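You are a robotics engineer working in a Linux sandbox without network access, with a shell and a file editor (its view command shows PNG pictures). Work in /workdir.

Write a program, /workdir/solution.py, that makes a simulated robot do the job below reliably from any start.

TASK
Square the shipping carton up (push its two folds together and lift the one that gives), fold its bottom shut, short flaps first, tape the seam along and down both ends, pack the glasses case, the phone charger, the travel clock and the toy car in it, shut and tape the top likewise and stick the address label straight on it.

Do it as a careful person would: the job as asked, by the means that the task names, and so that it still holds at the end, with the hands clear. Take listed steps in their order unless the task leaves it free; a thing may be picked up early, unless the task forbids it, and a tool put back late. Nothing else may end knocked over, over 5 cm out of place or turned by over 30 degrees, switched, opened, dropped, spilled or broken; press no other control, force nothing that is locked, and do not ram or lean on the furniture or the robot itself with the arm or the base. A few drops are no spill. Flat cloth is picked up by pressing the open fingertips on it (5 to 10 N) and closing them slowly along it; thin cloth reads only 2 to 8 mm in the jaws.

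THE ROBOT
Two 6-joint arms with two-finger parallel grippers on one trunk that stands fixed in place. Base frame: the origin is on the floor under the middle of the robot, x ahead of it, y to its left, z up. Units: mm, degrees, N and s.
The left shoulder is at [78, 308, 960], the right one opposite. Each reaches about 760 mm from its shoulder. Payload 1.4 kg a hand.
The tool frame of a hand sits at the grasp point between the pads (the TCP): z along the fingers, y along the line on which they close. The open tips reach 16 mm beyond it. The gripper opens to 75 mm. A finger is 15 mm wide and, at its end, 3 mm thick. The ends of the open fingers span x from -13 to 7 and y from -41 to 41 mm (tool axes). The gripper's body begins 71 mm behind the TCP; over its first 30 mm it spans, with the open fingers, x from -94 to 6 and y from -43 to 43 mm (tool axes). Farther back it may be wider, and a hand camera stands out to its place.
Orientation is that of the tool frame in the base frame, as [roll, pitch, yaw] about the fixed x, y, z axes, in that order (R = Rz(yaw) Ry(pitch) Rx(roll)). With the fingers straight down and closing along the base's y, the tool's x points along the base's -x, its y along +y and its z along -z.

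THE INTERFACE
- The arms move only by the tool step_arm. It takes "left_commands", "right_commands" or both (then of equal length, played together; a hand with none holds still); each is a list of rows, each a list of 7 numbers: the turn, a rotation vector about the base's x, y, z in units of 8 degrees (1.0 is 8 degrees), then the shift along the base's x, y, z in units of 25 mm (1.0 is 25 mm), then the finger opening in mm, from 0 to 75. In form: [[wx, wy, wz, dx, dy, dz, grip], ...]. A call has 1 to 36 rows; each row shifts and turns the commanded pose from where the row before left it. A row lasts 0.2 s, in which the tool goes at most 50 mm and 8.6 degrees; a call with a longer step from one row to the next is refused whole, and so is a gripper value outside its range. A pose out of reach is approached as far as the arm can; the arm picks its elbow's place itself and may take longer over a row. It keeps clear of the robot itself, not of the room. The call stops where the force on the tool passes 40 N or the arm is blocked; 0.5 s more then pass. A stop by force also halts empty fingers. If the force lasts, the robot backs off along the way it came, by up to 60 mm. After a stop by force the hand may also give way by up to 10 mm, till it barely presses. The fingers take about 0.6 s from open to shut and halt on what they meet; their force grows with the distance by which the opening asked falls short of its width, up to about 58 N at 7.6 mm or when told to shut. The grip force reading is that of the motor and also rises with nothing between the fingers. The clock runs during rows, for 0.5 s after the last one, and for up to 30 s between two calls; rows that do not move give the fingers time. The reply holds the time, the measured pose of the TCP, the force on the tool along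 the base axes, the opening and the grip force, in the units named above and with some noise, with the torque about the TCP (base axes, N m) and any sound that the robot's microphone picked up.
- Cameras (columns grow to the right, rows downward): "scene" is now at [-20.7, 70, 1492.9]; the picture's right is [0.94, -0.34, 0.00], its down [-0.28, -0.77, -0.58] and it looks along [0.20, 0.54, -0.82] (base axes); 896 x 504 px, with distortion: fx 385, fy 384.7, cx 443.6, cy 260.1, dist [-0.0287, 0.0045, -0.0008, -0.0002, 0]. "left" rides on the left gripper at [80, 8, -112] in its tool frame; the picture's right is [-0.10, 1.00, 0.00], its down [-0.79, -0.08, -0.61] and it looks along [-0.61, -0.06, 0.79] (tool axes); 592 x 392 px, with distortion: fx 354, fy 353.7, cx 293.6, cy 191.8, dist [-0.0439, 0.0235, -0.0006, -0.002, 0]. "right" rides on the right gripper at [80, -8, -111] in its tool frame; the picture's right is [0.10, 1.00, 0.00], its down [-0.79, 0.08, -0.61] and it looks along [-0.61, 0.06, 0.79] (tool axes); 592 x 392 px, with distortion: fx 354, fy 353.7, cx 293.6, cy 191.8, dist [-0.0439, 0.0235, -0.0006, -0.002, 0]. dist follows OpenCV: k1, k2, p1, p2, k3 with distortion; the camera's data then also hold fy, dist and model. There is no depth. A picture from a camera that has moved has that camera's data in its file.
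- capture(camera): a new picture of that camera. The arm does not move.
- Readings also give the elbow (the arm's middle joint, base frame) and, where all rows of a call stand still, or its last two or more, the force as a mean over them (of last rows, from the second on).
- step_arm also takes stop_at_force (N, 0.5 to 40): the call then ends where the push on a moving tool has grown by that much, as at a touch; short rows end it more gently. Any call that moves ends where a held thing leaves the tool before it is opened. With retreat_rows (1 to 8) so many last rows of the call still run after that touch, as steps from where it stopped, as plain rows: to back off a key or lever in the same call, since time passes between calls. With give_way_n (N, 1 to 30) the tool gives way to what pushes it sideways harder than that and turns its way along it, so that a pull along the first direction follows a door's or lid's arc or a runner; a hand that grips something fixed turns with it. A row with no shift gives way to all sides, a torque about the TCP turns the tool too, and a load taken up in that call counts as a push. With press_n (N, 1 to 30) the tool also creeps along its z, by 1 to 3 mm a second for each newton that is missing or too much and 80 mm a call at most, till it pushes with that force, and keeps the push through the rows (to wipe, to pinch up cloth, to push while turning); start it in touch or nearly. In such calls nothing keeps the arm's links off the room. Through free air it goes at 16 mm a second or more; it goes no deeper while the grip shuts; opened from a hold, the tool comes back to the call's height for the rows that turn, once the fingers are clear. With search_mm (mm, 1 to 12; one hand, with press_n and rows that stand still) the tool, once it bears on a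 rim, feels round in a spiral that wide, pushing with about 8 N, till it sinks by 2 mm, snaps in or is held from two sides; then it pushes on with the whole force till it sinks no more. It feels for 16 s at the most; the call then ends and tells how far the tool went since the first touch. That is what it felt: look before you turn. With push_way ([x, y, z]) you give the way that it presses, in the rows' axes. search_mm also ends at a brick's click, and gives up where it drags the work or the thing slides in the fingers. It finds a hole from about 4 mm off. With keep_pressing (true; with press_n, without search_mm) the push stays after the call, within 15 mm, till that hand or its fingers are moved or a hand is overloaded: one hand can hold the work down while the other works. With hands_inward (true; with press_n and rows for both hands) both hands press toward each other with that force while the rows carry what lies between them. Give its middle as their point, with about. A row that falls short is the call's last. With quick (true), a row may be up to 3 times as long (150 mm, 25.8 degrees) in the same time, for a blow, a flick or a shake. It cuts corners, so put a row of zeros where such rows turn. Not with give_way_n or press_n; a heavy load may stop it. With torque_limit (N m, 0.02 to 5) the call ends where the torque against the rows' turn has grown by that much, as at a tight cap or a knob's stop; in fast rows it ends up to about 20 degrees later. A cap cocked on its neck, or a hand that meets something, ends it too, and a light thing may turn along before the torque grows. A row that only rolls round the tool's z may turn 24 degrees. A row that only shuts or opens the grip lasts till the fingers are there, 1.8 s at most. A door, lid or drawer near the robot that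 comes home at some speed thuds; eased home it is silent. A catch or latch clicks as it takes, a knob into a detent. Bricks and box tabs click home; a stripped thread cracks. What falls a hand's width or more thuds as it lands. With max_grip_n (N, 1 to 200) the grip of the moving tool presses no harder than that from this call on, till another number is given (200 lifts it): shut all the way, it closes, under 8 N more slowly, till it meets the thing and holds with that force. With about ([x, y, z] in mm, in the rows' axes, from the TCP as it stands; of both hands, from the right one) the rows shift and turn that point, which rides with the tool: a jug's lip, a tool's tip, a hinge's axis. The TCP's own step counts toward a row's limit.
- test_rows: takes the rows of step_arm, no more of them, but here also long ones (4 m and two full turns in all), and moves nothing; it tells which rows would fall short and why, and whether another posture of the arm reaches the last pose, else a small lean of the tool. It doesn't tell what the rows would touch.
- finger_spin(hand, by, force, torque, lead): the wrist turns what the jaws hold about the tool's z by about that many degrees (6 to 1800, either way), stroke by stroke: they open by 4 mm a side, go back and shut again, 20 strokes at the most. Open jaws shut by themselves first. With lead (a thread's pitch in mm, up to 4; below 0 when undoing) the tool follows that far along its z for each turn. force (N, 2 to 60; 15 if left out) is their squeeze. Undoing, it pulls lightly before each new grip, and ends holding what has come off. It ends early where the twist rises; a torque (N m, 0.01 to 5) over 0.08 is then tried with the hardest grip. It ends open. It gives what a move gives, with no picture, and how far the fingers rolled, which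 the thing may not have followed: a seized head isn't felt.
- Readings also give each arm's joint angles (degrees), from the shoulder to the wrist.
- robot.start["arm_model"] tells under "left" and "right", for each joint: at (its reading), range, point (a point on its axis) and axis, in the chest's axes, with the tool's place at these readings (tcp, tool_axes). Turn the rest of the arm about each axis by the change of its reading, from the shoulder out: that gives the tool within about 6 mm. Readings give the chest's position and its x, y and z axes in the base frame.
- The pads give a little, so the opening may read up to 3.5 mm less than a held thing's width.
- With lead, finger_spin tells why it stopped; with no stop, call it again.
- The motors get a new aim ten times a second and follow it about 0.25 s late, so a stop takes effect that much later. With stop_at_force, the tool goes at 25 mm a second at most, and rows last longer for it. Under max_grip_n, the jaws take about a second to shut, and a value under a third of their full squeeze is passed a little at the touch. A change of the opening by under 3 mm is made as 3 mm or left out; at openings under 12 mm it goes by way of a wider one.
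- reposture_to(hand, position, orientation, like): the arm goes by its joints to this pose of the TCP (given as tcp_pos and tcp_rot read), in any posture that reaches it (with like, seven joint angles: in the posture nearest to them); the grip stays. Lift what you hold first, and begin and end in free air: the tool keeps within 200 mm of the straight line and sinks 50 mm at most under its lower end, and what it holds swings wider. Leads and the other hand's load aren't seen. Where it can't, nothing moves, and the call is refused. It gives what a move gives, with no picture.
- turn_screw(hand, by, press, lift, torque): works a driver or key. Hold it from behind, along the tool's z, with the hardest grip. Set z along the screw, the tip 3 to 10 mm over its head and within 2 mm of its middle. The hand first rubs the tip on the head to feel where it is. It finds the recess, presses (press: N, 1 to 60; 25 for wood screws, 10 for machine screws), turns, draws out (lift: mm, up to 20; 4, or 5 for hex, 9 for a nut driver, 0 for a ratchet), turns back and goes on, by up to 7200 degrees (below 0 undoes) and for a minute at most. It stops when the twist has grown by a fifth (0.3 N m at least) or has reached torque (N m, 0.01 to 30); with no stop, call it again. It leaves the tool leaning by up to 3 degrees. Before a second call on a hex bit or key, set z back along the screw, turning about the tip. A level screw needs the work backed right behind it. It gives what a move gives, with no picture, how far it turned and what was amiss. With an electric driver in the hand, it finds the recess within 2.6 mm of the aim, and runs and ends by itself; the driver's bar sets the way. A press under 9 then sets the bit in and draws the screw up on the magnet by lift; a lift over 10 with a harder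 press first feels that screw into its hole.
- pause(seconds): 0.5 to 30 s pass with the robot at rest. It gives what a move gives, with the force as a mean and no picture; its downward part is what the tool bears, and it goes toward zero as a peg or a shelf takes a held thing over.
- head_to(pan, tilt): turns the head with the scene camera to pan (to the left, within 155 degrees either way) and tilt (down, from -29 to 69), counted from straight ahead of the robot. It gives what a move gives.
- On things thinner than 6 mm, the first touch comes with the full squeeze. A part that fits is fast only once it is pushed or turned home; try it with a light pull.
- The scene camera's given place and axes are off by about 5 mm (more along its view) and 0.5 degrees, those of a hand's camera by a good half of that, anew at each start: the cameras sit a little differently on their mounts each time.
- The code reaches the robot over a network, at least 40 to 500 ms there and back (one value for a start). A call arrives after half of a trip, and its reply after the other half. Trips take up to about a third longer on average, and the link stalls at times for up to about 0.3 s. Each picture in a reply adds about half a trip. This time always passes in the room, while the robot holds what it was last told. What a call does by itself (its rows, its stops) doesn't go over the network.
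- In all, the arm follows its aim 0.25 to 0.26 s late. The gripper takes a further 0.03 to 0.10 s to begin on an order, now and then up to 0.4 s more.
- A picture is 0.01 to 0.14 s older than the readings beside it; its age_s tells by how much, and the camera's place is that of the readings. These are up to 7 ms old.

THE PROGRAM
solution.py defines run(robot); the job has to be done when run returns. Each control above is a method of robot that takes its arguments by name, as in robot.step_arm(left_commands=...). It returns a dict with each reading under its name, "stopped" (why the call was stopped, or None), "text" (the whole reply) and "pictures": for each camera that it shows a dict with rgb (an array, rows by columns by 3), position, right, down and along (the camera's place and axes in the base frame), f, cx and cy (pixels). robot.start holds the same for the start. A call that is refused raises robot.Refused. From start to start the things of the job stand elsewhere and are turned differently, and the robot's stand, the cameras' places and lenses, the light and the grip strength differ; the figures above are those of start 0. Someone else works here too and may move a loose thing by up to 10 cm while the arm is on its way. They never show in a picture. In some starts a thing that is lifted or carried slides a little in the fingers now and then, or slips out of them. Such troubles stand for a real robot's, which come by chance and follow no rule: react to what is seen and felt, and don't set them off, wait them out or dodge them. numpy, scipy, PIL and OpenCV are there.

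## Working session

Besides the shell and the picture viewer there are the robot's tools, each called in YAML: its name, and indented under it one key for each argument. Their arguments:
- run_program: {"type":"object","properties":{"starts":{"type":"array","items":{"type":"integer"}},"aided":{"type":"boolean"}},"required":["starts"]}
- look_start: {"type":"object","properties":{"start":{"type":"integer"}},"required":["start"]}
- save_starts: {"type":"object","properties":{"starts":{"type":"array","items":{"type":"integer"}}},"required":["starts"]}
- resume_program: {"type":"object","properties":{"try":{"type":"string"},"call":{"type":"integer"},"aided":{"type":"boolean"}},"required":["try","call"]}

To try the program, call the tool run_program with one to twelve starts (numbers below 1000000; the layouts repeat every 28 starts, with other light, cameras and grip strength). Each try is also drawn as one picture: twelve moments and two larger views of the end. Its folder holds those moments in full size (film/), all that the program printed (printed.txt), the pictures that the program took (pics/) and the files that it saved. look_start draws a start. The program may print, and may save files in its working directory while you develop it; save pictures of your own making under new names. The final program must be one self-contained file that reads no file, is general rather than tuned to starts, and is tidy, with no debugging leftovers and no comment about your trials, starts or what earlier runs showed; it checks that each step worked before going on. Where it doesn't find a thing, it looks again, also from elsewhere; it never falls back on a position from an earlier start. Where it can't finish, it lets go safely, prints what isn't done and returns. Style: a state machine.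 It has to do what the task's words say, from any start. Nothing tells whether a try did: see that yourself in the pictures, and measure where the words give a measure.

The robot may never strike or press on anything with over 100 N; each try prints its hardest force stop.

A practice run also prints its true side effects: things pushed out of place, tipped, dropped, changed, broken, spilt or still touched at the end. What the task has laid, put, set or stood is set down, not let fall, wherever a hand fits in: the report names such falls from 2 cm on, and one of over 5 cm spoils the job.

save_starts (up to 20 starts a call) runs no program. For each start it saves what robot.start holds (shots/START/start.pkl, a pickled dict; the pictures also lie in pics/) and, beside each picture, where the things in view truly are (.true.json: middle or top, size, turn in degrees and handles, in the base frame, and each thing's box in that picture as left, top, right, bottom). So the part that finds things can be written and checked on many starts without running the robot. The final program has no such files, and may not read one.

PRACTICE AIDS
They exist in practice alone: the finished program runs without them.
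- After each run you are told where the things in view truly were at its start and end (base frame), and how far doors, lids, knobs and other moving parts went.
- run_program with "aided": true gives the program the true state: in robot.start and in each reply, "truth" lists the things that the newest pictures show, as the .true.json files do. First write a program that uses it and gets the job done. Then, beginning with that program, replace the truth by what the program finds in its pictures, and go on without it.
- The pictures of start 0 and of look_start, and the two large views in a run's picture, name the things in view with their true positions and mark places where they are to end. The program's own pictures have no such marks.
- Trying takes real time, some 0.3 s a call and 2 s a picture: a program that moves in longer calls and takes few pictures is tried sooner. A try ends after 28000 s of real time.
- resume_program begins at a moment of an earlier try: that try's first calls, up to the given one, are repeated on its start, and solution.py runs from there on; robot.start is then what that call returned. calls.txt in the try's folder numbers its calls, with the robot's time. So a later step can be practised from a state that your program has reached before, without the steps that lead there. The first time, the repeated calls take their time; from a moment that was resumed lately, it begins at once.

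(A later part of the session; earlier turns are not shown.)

```bash
cd /workdir && wc -l src/*.py
```

```text
  187 src/a_maths.py
  418 src/b_arms.py
   83 src/c_plan.py
  271 src/d_sight.py
  274 src/e_things.py
  363 src/f_moves.py
  432 src/g_job.py
    3 src/z_run.py
 2031 total
```

```bash
cd /workdir && cat src/a_maths.py src/b_arms.py
```

```text
"""Erect, tape, pack, close and label a shipping carton with two soft arms.

The file has five parts: geometry, the arms, sight, the things of the job, and the
state machine that does the job. Units are mm, degrees and N, in the base frame.
"""
import copy
import itertools
import math
import re
from contextlib import suppress
from dataclasses import dataclass, field, replace
from functools import cached_property, partial

import cv2
import numpy as np
from scipy.spatial.transform import Rotation

HANDS = ('left', 'right')
SIDE = {'left': 1.0, 'right': -1.0}
OTHER = {'left': 'right', 'right': 'left'}
X, Y, Z = np.eye(3)
NONE = np.zeros(3)
TABLE_TOP = 740.0


class Setback(Exception):
    """A step did not work out; it may be tried again."""


# ---------------------------------------------------------------- geometry

def vec(*values):
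    return np.array(values, float)


def norm(v):
    return np.linalg.norm(v, axis=-1)


def unit(v):
    return v / norm(v)[..., None]


def dot(a, b):
    return (a * b).sum(axis=-1)


def cross(a, b):
    return a[..., [1, 2, 0]] * b[..., [2, 0, 1]] - a[..., [2, 0, 1]] * b[..., [1, 2, 0]]


def sin(angle):
    return np.sin(np.radians(angle))


def cos(angle):
    return np.cos(np.radians(angle))


def atan2(y, x):
    return np.degrees(np.arctan2(y, x))


def wrap(angle, period=360.0):
    return (angle + period / 2) % period - period / 2


def heading(angle):
    return X * cos(angle) + Y * sin(angle)


def bearing(v):
    return atan2(v[1], v[0])


def from_rotvec(w):
    return cv2.Rodrigues(np.radians(w))[0] if w.ndim == 1 else Rotation.from_rotvec(np.radians(w)).as_matrix()


def rotvec(R):
    return np.degrees(Rotation.from_matrix(R).as_rotvec())


def rot(axis, angle):
    return from_rotvec(unit(axis) * angle)


def axes(z, x):
    """The frame whose z is given and whose x comes nearest to the given one."""
    z, x = np.broadcast_arrays(unit(z), x)
    y = unit(cross(z, x))
    return np.stack([cross(y, z), y, z], axis=-1)


def times(R, v):
    return (R @ v[..., None])[..., 0]


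def leaning(toward, lean):
    """Downward, but for a lean toward a level direction."""
    return toward * sin(lean) - Z * cos(lean)


def wrench_of(force, lever):
    return np.concatenate(np.broadcast_arrays(force, cross(lever, force)), axis=-1)


class Blocks:
    """Cuboids, each given by its middle, its axes and half of its sizes."""

    def __init__(self, *blocks):
        self.centre = np.array([block[0] for block in blocks], float).reshape(-1, 3)
        self.R = np.array([block[1] for block in blocks], float).reshape(-1, 3, 3)
        self.half = np.array([block[2] for block in blocks], float).reshape(-1, 3)

    def __add__(self, other):
        blocks = copy.copy(self)
        blocks.centre, blocks.R, blocks.half = (np.concatenate(pair) for pair in (
            (self.centre, other.centre), (self.R, other.R), (self.half, other.half)))
        return blocks

    def placed(self, origin, R):
        blocks = copy.copy(self)
        blocks.centre, blocks.R = origin + self.centre @ R.T, R @ self.R
        return blocks

    def local(self, points):
        flat = points @ self.R.transpose(1, 0, 2).reshape(3, -1)
        return flat.reshape(points.shape[:-1] + (-1, 3)) - np.einsum('bi,bij->bj', self.centre, self.R)

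    def world(self, index, points):
        return self.centre[index] + np.einsum('nij,nj->ni', self.R[index], points)

    def gaps(self, balls):
        """How far each ball (x, y, z, radius) is from the nearest block."""
        points = np.ascontiguousarray(balls[..., :3].reshape(-1, 3).T, np.float32)
        local = self.R.transpose(0, 2, 1).astype(np.float32) @ points
        local -= np.einsum('bi,bij->bj', self.centre, self.R)[..., None].astype(np.float32)
        beyond = np.maximum(abs(local) - self.half[..., None].astype(np.float32), 0)
        return np.sqrt((beyond ** 2).sum(axis=1).min(axis=0, initial=1e6)).reshape(balls.shape[:-1]) - balls[..., 3]

    def depths(self, origin, rays):
        """How far each ray goes till it meets a block."""
        start = self.local(origin)
        speed = self.local(origin + rays) - start + 1e-9
        near = ((-np.sign(speed) * self.half - start) / speed).max(axis=-1)
        far = ((np.sign(speed) * self.half - start) / speed).min(axis=-1)
        return np.where((near < far) & (near > 0), near, 1e5).min(axis=-1, initial=1e5)

    def edge_points(self, spacing):
        """Points along all edges: the block of each, and its place and direction in that block's axes."""
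        index, points, along = [], [], []
        for b, half in enumerate(self.half):
            for axis, signs in itertools.product(range(3), itertools.product((-1, 1), repeat=2)):
                count = round(2 * half[axis] / spacing)
                for k in range(count):
                    points.append(half * (signs[:axis] + ((2 * k + 1) / count - 1,) + signs[axis:]))
                index += [b] * count
                along += [axis] * count
        return np.array(index), np.array(points), np.eye(3)[along]

    def balls(self, spacing=30.0):
        """Tiny balls along the edges, to test these blocks against others."""
        points = self.world(*self.edge_points(spacing)[:2])
        return np.c_[points, np.zeros(len(points))]


def upright(centre, size, yaw=0.0):
    return centre, rot(Z, yaw), vec(*size) / 2


def rounded(centre, size, less):
    """A cuboid with blunt edges, as three that are each smaller along two axes."""
    return Blocks(*(upright(centre, size - less * (1 - axis)) for axis in (X, Y, Z)))


def carried(balls, p, R):
    """Balls given in a tool's axes, with the tool at one pose or many."""
    centres = p[..., None, :] + balls[:, :3] @ np.swapaxes(R, -1, -2)
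    return np.concatenate([centres, np.broadcast_to(balls[:, 3:], centres.shape[:-1] + (1,))], axis=-1)


def gaps_between(a, b):
    """For each ball of a, its distance from the nearest of b."""
    p, q = a[..., :3], b[..., :3]
    square = dot(p, p)[..., :, None] + dot(q, q)[..., None, :] - 2 * p @ np.swapaxes(q, -1, -2)
    return (np.sqrt(abs(square)) - b[..., None, :, 3]).min(axis=-1) - a[..., 3]
# ---------------------------------------------------------------- the arms

UPPER, FORE, FORE_SKEW, WRIST, HAND, CRANK, HUB = 264.0, 252.2, 13.76, 73.9, 166.5, 44.0, 20.0
Q_LOW = vec(-148, -88, 19, -88, 2, -118)
Q_HIGH = vec(173, 118, 175, 88, 178, 118)
STIFFNESS = vec(80, 80, 80, 10, 10, 10)          # N m per radian
SLACK = vec(0.2, 0.7, 0.45, 0.3, 0.4, 0.33)      # friction holds each joint back by so much
LASH = vec(0.17, 0.05, 0, 0.03, 0.05, 0)         # each link trails its motor by so much
TIP = vec(0, 0, 16)
PARKED = vec(-5, -30, 80, 50, 90, 0)

FINGER_BALLS = np.array([(2, 2, 11, 5), (-1, 3, 2, 7), (-4, 5, -10, 10), (-7, 7, -28, 13), (-28, 7, -30, 13),
                         (-10, 10, -54, 16), (-45, 10, -48, 16), (-80, 10, -58, 17)], float)
HAND_BALLS = np.array([(x, y, -88, 19) for x in (-12, -44, -76) for y in (-26, 0, 26)]
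                      + [(-44, 0, -125, 32), (-44, 0, -170, 36), (80, 0, -112, 20), (45, 0, -118, 11),
                         (18, 0, -122, 11)], float)
TRUNK = Blocks(upright((35, 0, 826), (260, 864, 62)), upright((-10, 0, 1200), (90, 90, 700)),
               *(upright((60, 300 * side, 900), (100, 100, 100)) for side in SIDE.values()))
TABLE = Blocks(upright((500, 0, TABLE_TOP - 100), (3000, 3000, 200)))


class Chain:
    """An arm's kinematics, with the faults of its joints' zeros and of its footing."""

    def __init__(self, hand, faults=(0,) * 11):
        faults = np.array(faults, float)
        self.side = SIDE[hand]
        self.zero = faults[:6]
        self.foot = vec(60, 300 * self.side, 960) + faults[6:9]
        self.tilt = from_rotvec(vec(*faults[9:], 0))

    def joints(self, p, R):
        """The joint angles for tool poses; out of reach, the elbow's angle runs on below its range."""
        z, x = R[..., 2] @ self.tilt, R[..., 0] @ self.tilt
        c = (p - self.foot) @ self.tilt - HAND * z - CRANK * x
        radial = unit(c * (1, 1, 0))
        aside = np.degrees(np.arcsin(np.clip(dot(z, cross(Z, radial)), -1, 1)))
        pitch = atan2(dot(z, radial), z[..., 2]) % 360
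        under = cos(pitch)[..., None] * radial - sin(pitch)[..., None] * Z
        roll = atan2(dot(cross(under, x), z), dot(under, x))
        out, up = dot(c, radial) - HUB - WRIST * sin(pitch), c[..., 2] - WRIST * cos(pitch)
        span = np.hypot(out, up)
        bend = np.degrees(np.arccos(np.clip((span ** 2 - UPPER ** 2 - FORE ** 2) / (2 * UPPER * FORE), -1, 1)))
        shoulder = atan2(out, up) - atan2(FORE * sin(bend), UPPER + FORE * cos(bend))
        elbow = bend + FORE_SKEW
        return np.stack([-self.side * atan2(c[..., 1], c[..., 0]), shoulder,
                         elbow - np.maximum(0, span - UPPER - FORE), pitch - shoulder - elbow,
                         90 + self.side * aside, -self.side * roll], axis=-1) - self.zero

    def links(self, q):
        """Shoulder, elbow, wrist and the wrist's centre, the way its motor stands out, and the tool's pose."""
        swing, shoulder, elbow, wrist, aside, roll = np.moveaxis(q + self.zero, -1, 0)[..., None]
        ahead, left, up = self.tilt.T
        radial = cos(swing) * ahead - self.side * sin(swing) * left
        across = cross(up, radial)
        pitch, aside, roll = shoulder + elbow + wrist, self.side * (aside - 90), -self.side * roll
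        points = [self.foot + HUB * radial]
        for length, angle in ((UPPER, shoulder), (FORE, shoulder + elbow - FORE_SKEW), (WRIST, pitch)):
            points.append(points[-1] + length * (sin(angle) * radial + cos(angle) * up))
        under = cos(pitch) * radial - sin(pitch) * up
        z = cos(aside) * (sin(pitch) * radial + cos(pitch) * up) + sin(aside) * across
        x = cos(roll) * under + sin(roll) * cross(z, under)
        return (*points, -under, points[-1] + HAND * z + CRANK * x, np.stack([x, cross(z, x), z], axis=-1))

    def pose(self, q):
        return self.links(q)[-2:]

    def jacobian(self, q):
        """Shift (mm) and turn (rad) of the tool for a radian of each joint."""
        p, R = self.pose(q[..., None, :] + np.vstack([np.zeros(6), np.degrees(np.eye(6) * 1e-4)]))
        turn = R[..., 1:, :, :] @ np.swapaxes(R[..., :1, :, :], -1, -2)
        return np.concatenate([p[..., 1:, :] - p[..., :1, :], turn[..., [2, 0, 1], [1, 2, 0]]], axis=-1) / 1e-4

    def balls(self, q, grip):
        """The arm as balls (x, y, z, radius), from the fingertips back."""
        shoulder, elbow, wrist, centre, out, p, R = self.links(q)
        finger = FINGER_BALLS + vec(0, grip / 2, 0, 0)
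        fingers = np.stack([finger, finger * (1, -1, 1, 1)], axis=1).reshape(-1, 4)
        rest = [(centre + 65 * out, 36), (wrist + 45 * out + 0.27 * (centre - wrist), 30)]
        rest += [(wrist + (elbow - wrist) * s, 42) for s in (0, 0.25, 0.5, 0.75, 1)]
        rest += [(elbow + (shoulder - elbow) * s, 42) for s in (0.25, 0.5)]
        rest = np.stack([np.insert(point, 3, radius, axis=-1) for point, radius in rest], axis=-2)
        return np.concatenate([carried(np.vstack([fingers, HAND_BALLS]), p, R), rest], axis=-2)


@dataclass
class Aim:
    """Where a point of the tool is to be, and with what force it is to push there; near is what it works on."""
    point: np.ndarray
    R: np.ndarray
    at: np.ndarray = field(default_factory=NONE.copy)
    push: np.ndarray = field(default_factory=NONE.copy)
    grip: float = None
    near: Blocks = field(default_factory=Blocks)

    @property
    def tcp(self):
        return self.point - times(self.R, self.at)

    @property
    def wrench(self):
        return wrench_of(self.push, times(self.R, self.at))

    def by(self, shift=NONE, **changes):
        return replace(self, point=self.point + shift, **changes)


@dataclass
class Load:
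    """What a hand carries, in the tool's axes; the thing as it lay, and the aims above and at that place."""
    weight: float = 0.0
    centre: np.ndarray = field(default_factory=NONE.copy)
    balls: np.ndarray = field(default_factory=lambda: np.zeros((0, 4)))
    thing: object = None
    way_back: tuple = ()

    def wrench(self, R):
        return wrench_of(Z * self.weight, R @ self.centre)


class Arm:
    """One arm's state, and the rows that bring its soft joints to an aim."""

    def __init__(self, hand, reply):
        self.hand = hand
        self.nominal = self.chain = Chain(hand)
        self.lag = np.zeros(6)
        self.load = Load()
        self.read(reply)
        self.grip = min(75, round(self.width))
        self.forget()

    def read(self, reply):
        R = Rotation.from_euler('xyz', reply[self.hand + '_tcp_rot'], degrees=True).as_matrix()
        self.reading = (vec(*reply[self.hand + '_tcp_pos']), R)
        self.q = self.nominal.joints(*self.reading) - self.lag
        self.force = vec(*reply[self.hand + '_force'])
        self.width = reply[self.hand + '_width']

    def here(self, at=NONE):
        p, R = self.chain.pose(self.q)
        return Aim(p + R @ at, R, at)

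    def joints(self, aim):
        return self.chain.joints(aim.tcp, aim.R)

    def posture(self, q):
        return Aim(*self.chain.pose(q))

    def balls(self, q, grip=None, load=None):
        balls, load = self.chain.balls(q, max(self.width, self.grip) if grip is None else grip), load or self.load
        if len(load.balls):
            balls = np.concatenate([balls, carried(load.balls, *self.chain.pose(q))], axis=-2)
        return balls

    def forget(self):
        """After a stop the robot commands the pose that the tool has got to."""
        self.aim = self.here()
        self.way = np.zeros(6)
        self.bias = np.zeros(6)
        self.command = self.nominal.pose(self.q + self.lag + self.give(self.q, self.load.wrench(self.aim.R)))

    def give(self, q, wrench):
        """How far the joints yield when the tool exerts a wrench."""
        if not wrench.any():
            return np.zeros(6)
        return np.degrees(times(self.chain.jacobian(q), wrench) / 1000 / STIFFNESS)

    def rows_needed(self, aim, step, turn):
        return max(norm(aim.tcp - self.aim.tcp) / step, norm(rotvec(aim.R @ self.aim.R.T)) / turn,
                   norm(aim.push - self.aim.push) / 2.5, 1 if aim.grip is None else 1 + abs(aim.grip - self.grip) // 7)

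    def rows_to(self, aim, count):
        old, old_grip, rows = self.aim, self.grip, []
        begin, swing = old.tcp + old.R @ aim.at, rotvec(aim.R @ old.R.T)
        last = self.joints(old)
        for s in np.arange(1, count + 1) / count:
            R = from_rotvec(swing * s) @ old.R
            q = self.chain.joints(begin + (aim.point - begin) * s - R @ aim.at, R)
            self.way = np.clip(self.way + (q - last) / 0.15, -1, 1)
            self.lag = np.clip(self.lag + q - last, -LASH, LASH)
            if aim.grip is not None:
                self.grip = old_grip + (aim.grip - old_grip) * s
            wrench = old.wrench + (aim.wrench - old.wrench) * s
            wanted = q + self.lag + self.bias + SLACK * self.way + self.give(q, wrench + self.load.wrench(R))
            rows.append(self.row_to(*self.nominal.pose(np.clip(wanted, Q_LOW, Q_HIGH))))
            last = q
        self.aim = replace(aim, grip=None)
        return rows

    def row_to(self, p, R):
        shift, swing = p - self.command[0], rotvec(R @ self.command[1].T)
        share = min(1.0, 49 / max(norm(shift), 1e-9), 8.5 / max(norm(swing), 1e-9))
        self.command = (self.command[0] + shift * share, from_rotvec(swing * share) @ self.command[1])
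        return [float(value) for value in (*swing * share / 8, *shift * share / 25, np.clip(self.grip, 0, 75))]

    def take_back(self, rows):
        """Strike rows that were not run from the command."""
        p, R = self.command
        for row in rows[::-1]:
            p, R = p - 25 * vec(*row[3:6]), from_rotvec(-8 * vec(*row[:3])) @ R
        self.forget()
        self.command = p, R

    def correct(self):
        """Shift the command by what the joints have missed, and by their slack where they must turn back."""
        miss = self.joints(self.aim) - self.q
        way = np.sign(miss) * (abs(miss) > 0.06)
        self.bias = np.clip(self.bias + miss * abs(way), -2.0, 2.0)
        self.way = np.where(way * self.way < 0, 0.5 * way, self.way)

    def miss(self):
        return self.here(self.aim.at).point - self.aim.point

    def lack(self):
        """By how much the push falls short, to judge by how far the tool has stayed behind."""
        way = self.aim.push / max(norm(self.aim.push), 1e-9)
        return np.clip(-dot(self.miss(), way) / 7, -1.5, 1.5)

    def is_there(self, tolerance):
        return max(norm(self.miss()), norm(rotvec(self.aim.R @ self.here().R.T))) < tolerance


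def joint_room(q):
    """By how much the joint nearest to its end stays clear of it."""
    return np.minimum(q - Q_LOW, Q_HIGH - q).min(axis=-1)


def joint_line(a, b, step):
    return np.linspace(a, b, max(2, math.ceil(abs(b - a).max() / step) + 1))


def find_route(start, goal, is_free, clearance):
    """Postures between which straight moves of the joints are free; two trees grow till they meet."""
    rng = np.random.default_rng(0)
    trees = [[[start]], [[goal]]]
    for tree, reach in itertools.product(trees, (5, 8, 12, 16)):
        around = np.clip(tree[-1][-1] + reach * unit(rng.normal(size=(150, 6))), Q_LOW + 1, Q_HIGH - 1)
        clearest = around[np.argsort(np.exp(-clearance(around) / 12).sum(axis=1))[:20]]
        tree += itertools.islice((tree[-1] + [q] for q in clearest if is_free(tree[-1][-1], q)), 1)
    for k in range(500):
        grown, other = trees[k % 2], trees[1 - k % 2]
        target = rng.dirichlet((0.6, 0.6, 0.6)) @ [start, goal, PARKED] + rng.normal(0, 5 + k / 15, 6)
        target = np.clip(target, Q_LOW + 3, Q_HIGH - 3)
        branch = min(grown, key=lambda path: norm(path[-1] - target))
        target = branch[-1] + (target - branch[-1]) * min(1, rng.uniform(8, 50) / norm(target - branch[-1]))
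        if not is_free(branch[-1], target):
            continue
        grown.append(branch + [target])
        partner = min(other, key=lambda path: norm(path[-1] - target))
        if is_free(target, partner[-1]):
            path = (grown[-1] + partner[::-1])[::1 if k % 2 == 0 else -1]
            route, reached = [start], 0
            while reached < len(path) - 1:
                reached = next((j for j in range(len(path) - 1, reached + 1, -1)
                                if is_free(path[reached], path[j])), reached + 1)
                route.append(path[reached])
            return route
    return None


class Body:
    """Both arms."""

    def __init__(self, robot):
        self.robot = robot
        self.arms = {hand: Arm(hand, robot.start) for hand in HANDS}
        self.left, self.right = self.arms.values()
        self.heard = ''

    def take(self, reply):
        for arm in self.arms.values():
            arm.read(reply)
        self.heard += ' '.join(line for line in reply['text'].split('\n') if 'heard' in line)
        return reply

    def move(self, left=None, right=None, step=30.0, turn=6.0, rest=0, **options):
        """Lead the hands through their aims, in time with each other; tell why the robot stopped, if it did."""
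        paths = {self.arms[hand]: [path] if isinstance(path, Aim) else list(path)
                 for hand, path in zip(HANDS, (left, right)) if path}
        rows = {arm: [] for arm in paths}
        for k in range(max(map(len, paths.values()))):
            aims = {arm: path[min(k, len(path) - 1)] for arm, path in paths.items()}
            count = math.ceil(max(arm.rows_needed(aim, step, turn) for arm, aim in aims.items()))
            for arm, aim in aims.items():
                rows[arm] += arm.rows_to(aim, count)
        for arm in rows:
            rows[arm] += [arm.row_to(*arm.command)] * rest
        for k in range(0, len(rows[arm]), 36):
            stopped = self.send({arm: rows[arm][k:] for arm in rows}, options)
            if stopped:
                return stopped
        return None

    def send(self, rows, options):
        """Run as many rows as one call takes. A stop resets both commands, a row out of reach only its own hand's."""
        reply = self.take(self.robot.step_arm(**{arm.hand + '_commands': rows[arm][:36] for arm in rows}, **options))
        short = dict(re.findall(r'(left|right) hand out of reach[^:]*: row (\d+)', reply['text']))
        for hand, arm in self.arms.items():
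            if reply['stopped'] or hand in short:
                arm.forget()
            elif short:
                arm.take_back(rows.get(arm, [])[min(map(int, short.values())):])
        return reply['stopped'] or short and 'out of reach'

    def go(self, **move):
        """A move that must not be stopped."""
        stopped = self.move(**move)
        if stopped:
            raise Setback(f'the arm was stopped ({stopped})')

    def settle(self, *hands, tolerance=1.2):
        """Bring hands that are in free air exactly to their aims."""
        for _ in range(4):
            astray = [self.arms[hand] for hand in hands if not self.arms[hand].is_there(tolerance)]
            if not astray:
                return
            for arm in astray:
                arm.correct()
            self.go(**{arm.hand: arm.aim for arm in astray})

    def reach(self, tolerance=1.2, step=30.0, **paths):
        self.go(step=step, **paths)
        self.settle(*paths, tolerance=tolerance)

    def insist(self, **paths):
        """Lead hands against something that yields; each pushes the harder, the more it stays behind."""
        more = dict.fromkeys(paths, 0.0)
        for aims in zip(*paths.values()):
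            for _ in range(4):
                self.go(step=7, turn=4, **{hand: aim.by(push=aim.push * (1 + more[hand] / max(norm(aim.push), 3)))
                                           for hand, aim in zip(paths, aims)})
                lacks = {hand: self.arms[hand].lack() for hand in paths}
                more = {hand: np.clip(more[hand] + lacks[hand], -2, 7) * bool(lacks[hand]) for hand in paths}
                if max(lacks.values()) < 1.2:
                    break

    def feel(self, way, **aims):
        """Press lightly on a surface at each aim; tell by how much it lies off the aim."""
        self.go(step=5, **{hand: aim.by(way * 2, push=way * 4) for hand, aim in aims.items()})
        return {hand: way * dot(self.arms[hand].here(aim.at).point - aim.point, way) for hand, aim in aims.items()}

    def set_grip(self, force=200, **openings):
        for hand, opening in openings.items():
            self.arms[hand].grip = opening
        self.move(rest=2, max_grip_n=force, **{hand: self.arms[hand].aim for hand in openings})

    def set_down(self, hand):
        """Lower what a hand holds till it rests on something, and let go."""
        arm = self.arms[hand]
        height = TABLE.gaps(arm.balls(arm.q)).min()
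        self.move(step=5, stop_at_force=8, **{hand: arm.here().by(Z * -height)})
        arm.load = Load()
        self.set_grip(**{hand: 75})

    def clearance(self, obstacles, **postures):
        """For each ball of the arms at these postures, its distance from the obstacles and from the other arm."""
        balls = {hand: arm.balls(postures.get(hand, arm.q)) for hand, arm in self.arms.items()}
        return np.concatenate([np.minimum((obstacles + TABLE).gaps(balls[hand]),
                                          gaps_between(balls[hand], balls[OTHER[hand]])) for hand in postures], axis=-1)

    def route(self, obstacles, margin, **goals):
        """A free way for one hand, or a straight and free one for both, as their postures; None if there is none."""
        starts = {hand: self.arms[hand].joints(self.arms[hand].aim) for hand in goals}
        ends = {hand: self.arms[hand].joints(goal) for hand, goal in goals.items()}
        start, end = (np.concatenate(list(postures.values())) for postures in (starts, ends))
        at_start, at_end = self.clearance(obstacles, **starts), self.clearance(obstacles, **ends)

        def clearance(postures):
            return self.clearance(obstacles, **dict(zip(goals, np.hsplit(postures, len(goals)))))

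        def is_free(a, b):
            line = joint_line(a, b, 2.0)
            wanted = np.minimum(at_start + 0.5 * norm(line - start)[:, None], at_end + 0.5 * norm(line - end)[:, None])
            return bool((clearance(line) > np.minimum(wanted - 3, margin)).all())

        if is_free(start, end):
            return [start, end]
        return find_route(start, end, is_free, clearance) if len(goals) == 1 else None

    def follow(self, route, **goals):
        line = np.vstack([joint_line(a, b, 0.3) for a, b in zip(route, route[1:])])
        lines = dict(zip(goals, np.hsplit(line, len(goals))))
        poses = [self.arms[hand].chain.pose(lines[hand]) for hand in goals]
        rows = np.max([np.maximum(norm(np.diff(p, axis=0)) / 40, norm(rotvec(R[1:] @ R[:-1].transpose(0, 2, 1))) / 7.2)
                       for p, R in poses], axis=0).cumsum()
        marks = np.searchsorted(rows, np.arange(0.5, rows[-1] - 0.3))
        self.go(step=48, turn=8.4, **{hand: [*map(self.arms[hand].posture, lines[hand][marks]), goal.by(grip=None)]
                                      for hand, goal in goals.items()})

    def travel(self, obstacles, **goals):
        """Take hands to their goals through free air: together if the straight way is free, else one by one."""
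        def gap_to_other(hand):
            arm, other = self.arms[hand], self.arms[OTHER[hand]]
            return gaps_between(arm.balls(arm.joints(goals[hand])), other.balls(other.q)).min()

        singles = [{hand: goals[hand]} for hand in sorted(goals, key=gap_to_other)[::-1] if gap_to_other(hand) > 0]
        for margin, movers in itertools.product((22, 8, 0), [goals] * (len(goals) - 1) + singles):
            route = self.route(obstacles, margin, **movers)
            if route:
                self.follow(route, **movers)
                for hand in goals.keys() - movers.keys():
                    self.travel(obstacles, **{hand: goals[hand]})
                return
        raise Setback('the arm has no free way')

    def back_off(self, obstacles):
        """End all pushing, and draw each hand that is near something straight away from it."""
        for hand, arm in self.arms.items():
            here = arm.here()
            now = self.clearance(obstacles, **{hand: arm.q})
            ways = np.vstack([Z, -here.R[:, 2], unit(np.random.default_rng(0).normal(size=(80, 3)))])
            shifts = ways[:, None] * np.arange(6, 61, 6)[:, None] * (now.min() < 25)
            q = arm.joints(here.by(shifts))
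            gaps = self.clearance(obstacles, **{hand: q})
            nearer = np.minimum(gaps - np.minimum(now, 15), 0).min(axis=(1, 2))
            merit = np.minimum(gaps[:, -1], 40).mean(axis=1) + 2 * nearer + 5 * np.minimum(joint_room(q[:, -1]), 0)
            self.move(step=10, **{hand: [here, here.by(shifts[merit.argmax(), -1])]})
```

```bash
cd /workdir && tail -40 runs/081_start27/log.txt | cut -c1-260; cat dev/x1.py
```

```text
[407.67882949456543, -151.47079624728667, 933.994815782383] [410.6, -153.6, 936.1]
[366.09613792954656, 34.38010625068294, 943.4872853298837] [366.1, 32.9, 943.9]
[531.1488654568656, -44.4892438238453, 951.6243176921847] [530.1, -44.8, 953.9]
[494.6790056799919, 137.2353173613317, 963.0696261566916] [500.3, 136.0, 971.8]
[373.97133782039697, -49.595880504253955, 922.5386885602878] [380.4, -47.3, 928.5]
[447.8121594756284, 189.56835346243932, 929.6507987641085] [455.3, 188.9, 934.8]
[398.7198983958456, -103.51828548240442, 928.0727993403295] [402.7, -101.8, 934.9]
[463.45567016020357, 112.60607215698712, 962.041090741158] [466.0, 114.8, 963.8]
[380.62855566029435, -64.95055720324575, 972.5813620350123] [382.9, -61.0, 977.6]
[361.04965885121294, 20.071152752767112, 920.8258763264993] [362.4, 20.3, 923.9]
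[395.2953968206776, -114.00417363807827, 958.5555402611019] [399.0, -114.9, 961.8]
[474.15739394059904, 189.1320715775887, 943.8641160025776] [478.1, 190.0, 949.3]
[384.96670460284696, -112.47008703683551, 970.115957568182] [387.7, -110.5, 975.3]
[375.07370740884755, 189.71727201084266, 939.5697398489854] [378.7, 187.4, 943.8]
[467.4142874443327, -120.28879914376016, 953.8049763413761] [468.9, -123.1, 953.2]
[415.7281870719256, 159.22533427877113, 920.4423895522026] [422.7, 158.2, 927.2]
[414.1077200959527, -91.53422671789174, 930.3975465183952] [416.2, -90.6, 931.5]
[523.0080250562673, 96.80490912965146, 958.9231133641683] [524.4, 98.7, 960.8]
[459.68114727976393, -186.05229984006905, 943.6232825062659] [460.4, -185.3, 950.4]
[484.62677807941884, -62.9153772429263, 928.9956128481863] [482.0, -60.5, 927.3]
[362.1936565353775, -179.38269297587146, 944.745757221199] [369.5, -180.3, 948.0]
[410.76892421908826, -16.2788116367564, 972.2684223021514] [414.9, -14.9, 979.0]
[408.60717908353433, -149.04612758718815, 924.6374321205964] [409.2, -148.9, 926.2]
[478.367080058033, 121.41107196653303, 925.3546956040282] [479.3, 122.5, 925.6]
home 295.4 [387.3, 96.8, 805.0] [-0.6, 0.2, 1.2] [324.0, -322.3, 1307.1] [-0.3, 0.0, -0.7] None []
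same 296.4 [386.3, 96.4, 804.7] [0.6, -0.4, 0.8] [324.0, -322.2, 1307.1] [-1.2, 0.7, -1.2] None []
still 297.8 [386.3, 96.4, 804.7] [-0.2, 0.1, 0.8] [324.0, -322.2, 1307.1] [-0.1, 0.4, 0.6] None []
up 299.1 [377.3, 101.6, 853.0] [-1.2, 1.1, -0.6] [324.0, -322.2, 1307.1] [0.3, 0.4, -1.6] None []
down 300.5 [382.1, 98.6, 805.2] [0.5, 0.3, -0.2] [324.0, -322.2, 1307.1] [-0.1, 0.4, -0.7] None []
780 301.5 [382.6, 98.4, 785.6] [0.8, 0.4, 0.2] [324.0, -322.2, 1307.1] [0.7, -0.3, -0.1] None []
772 302.4 [381.5, 98.5, 777.3] [0.0, 0.8, 1.0] [324.0, -322.2, 1307.1] [-0.6, 0.0, -0.6] None []
765 303.4 [382.2, 97.8, 771.0] [1.1, -0.4, 0.7] [324.0, -322.2, 1307.1] [0.1, -0.3, -0.4] None []
755 304.4 [382.4, 98.4, 764.3] [-1.3, 1.1, 4.4] [324.0, -322.2, 1307.1] [-0.2, 0.9, -0.1] None []
745 305.3 [382.4, 98.1, 763.5] [-1.1, 1.3, 6.4] [324.0, -322.2, 1307.1] [0.5, 0.2, -0.5] None []
765 306.5 [381.9, 98.6, 765.1] [1.3, -0.2, 2.2] [324.0, -322.2, 1307.1] [-0.5, -0.1, -0.8] None []
800 307.5 [375.8, 101.9, 792.2] [-0.3, 0.2, -1.1] [324.0, -322.2, 1307.1] [-0.1, 0.0, -0.6] None []
press 310.6 [383.0, 97.4, 763.3] [0.2, 0.9, 8.9] [324.0, -322.2, 1307.1] [0.1, 0.7, -1.1] None []
745 311.6 [383.0, 97.5, 763.5] [-0.7, 0.1, 9.3] [324.0, -322.2, 1307.1] [0.2, -0.5, -0.5] None []
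765 312.6 [382.6, 99.0, 765.1] [0.4, -1.0, 2.4] [324.0, -322.2, 1307.1] [0.6, -0.4, -0.3] None []
800 313.6 [375.3, 101.9, 792.3] [-0.8, 0.7, -0.5] [324.0, -322.2, 1307.1] [0.3, 0.2, -0.1] None []
def astride(c,wall,g,pitch):
    f=c.flap(wall); v=c.R[:,1]; ahead=v*cos(pitch)-Z*sin(pitch); z=ahead*cos(g)+f.inward*sin(g); R=axes(z,-Z*cos(pitch)-v*sin(pitch))
    s=np.sign(dot(R[...,1],-f.inward)); spot=c.frame[0]-f.inward*113.7-v*(78.7-75*sin(g)+14)+Z*10
    return [Aim(spot-f.inward*off,R,TIP+Y*37.5*np.reshape(s,np.shape(g)),f.inward*F,75) for off,F in ((25,0),(3,0),(0,10))]
def variants(job,c):
    for g in (45,30,60):
        ch=plan(job.body,job.obstacles('carton'),{h:Ways(partial(astride,c(),w),(g,g,g),(0,10,40)) for h,w in zip(HANDS,(2,0))}); say('---',brief(ch))
        if least(ch)>3: yield {h:k.aims for h,k in ch.items()}
def extra(job):
    b=job.body
    for P in variants(job,lambda:job.things['carton']):
        job.approach(**{h:p[0] for h,p in P.items()})
        b.go(step=8,**{h:p[1:] for h,p in P.items()}); job.robot.capture(camera='scene')
        b.go(step=8,**{h:b.arms[h].aim.by(Z*30) for h in P}); job.robot.capture(camera='scene')
        b.go(rest=8,**{h:b.arms[h].aim for h in P})
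        b.go(step=8,**{h:[b.arms[h].aim.by(-Z*29),p[1],p[0]] for h,p in P.items()}); job.find_carton()
```

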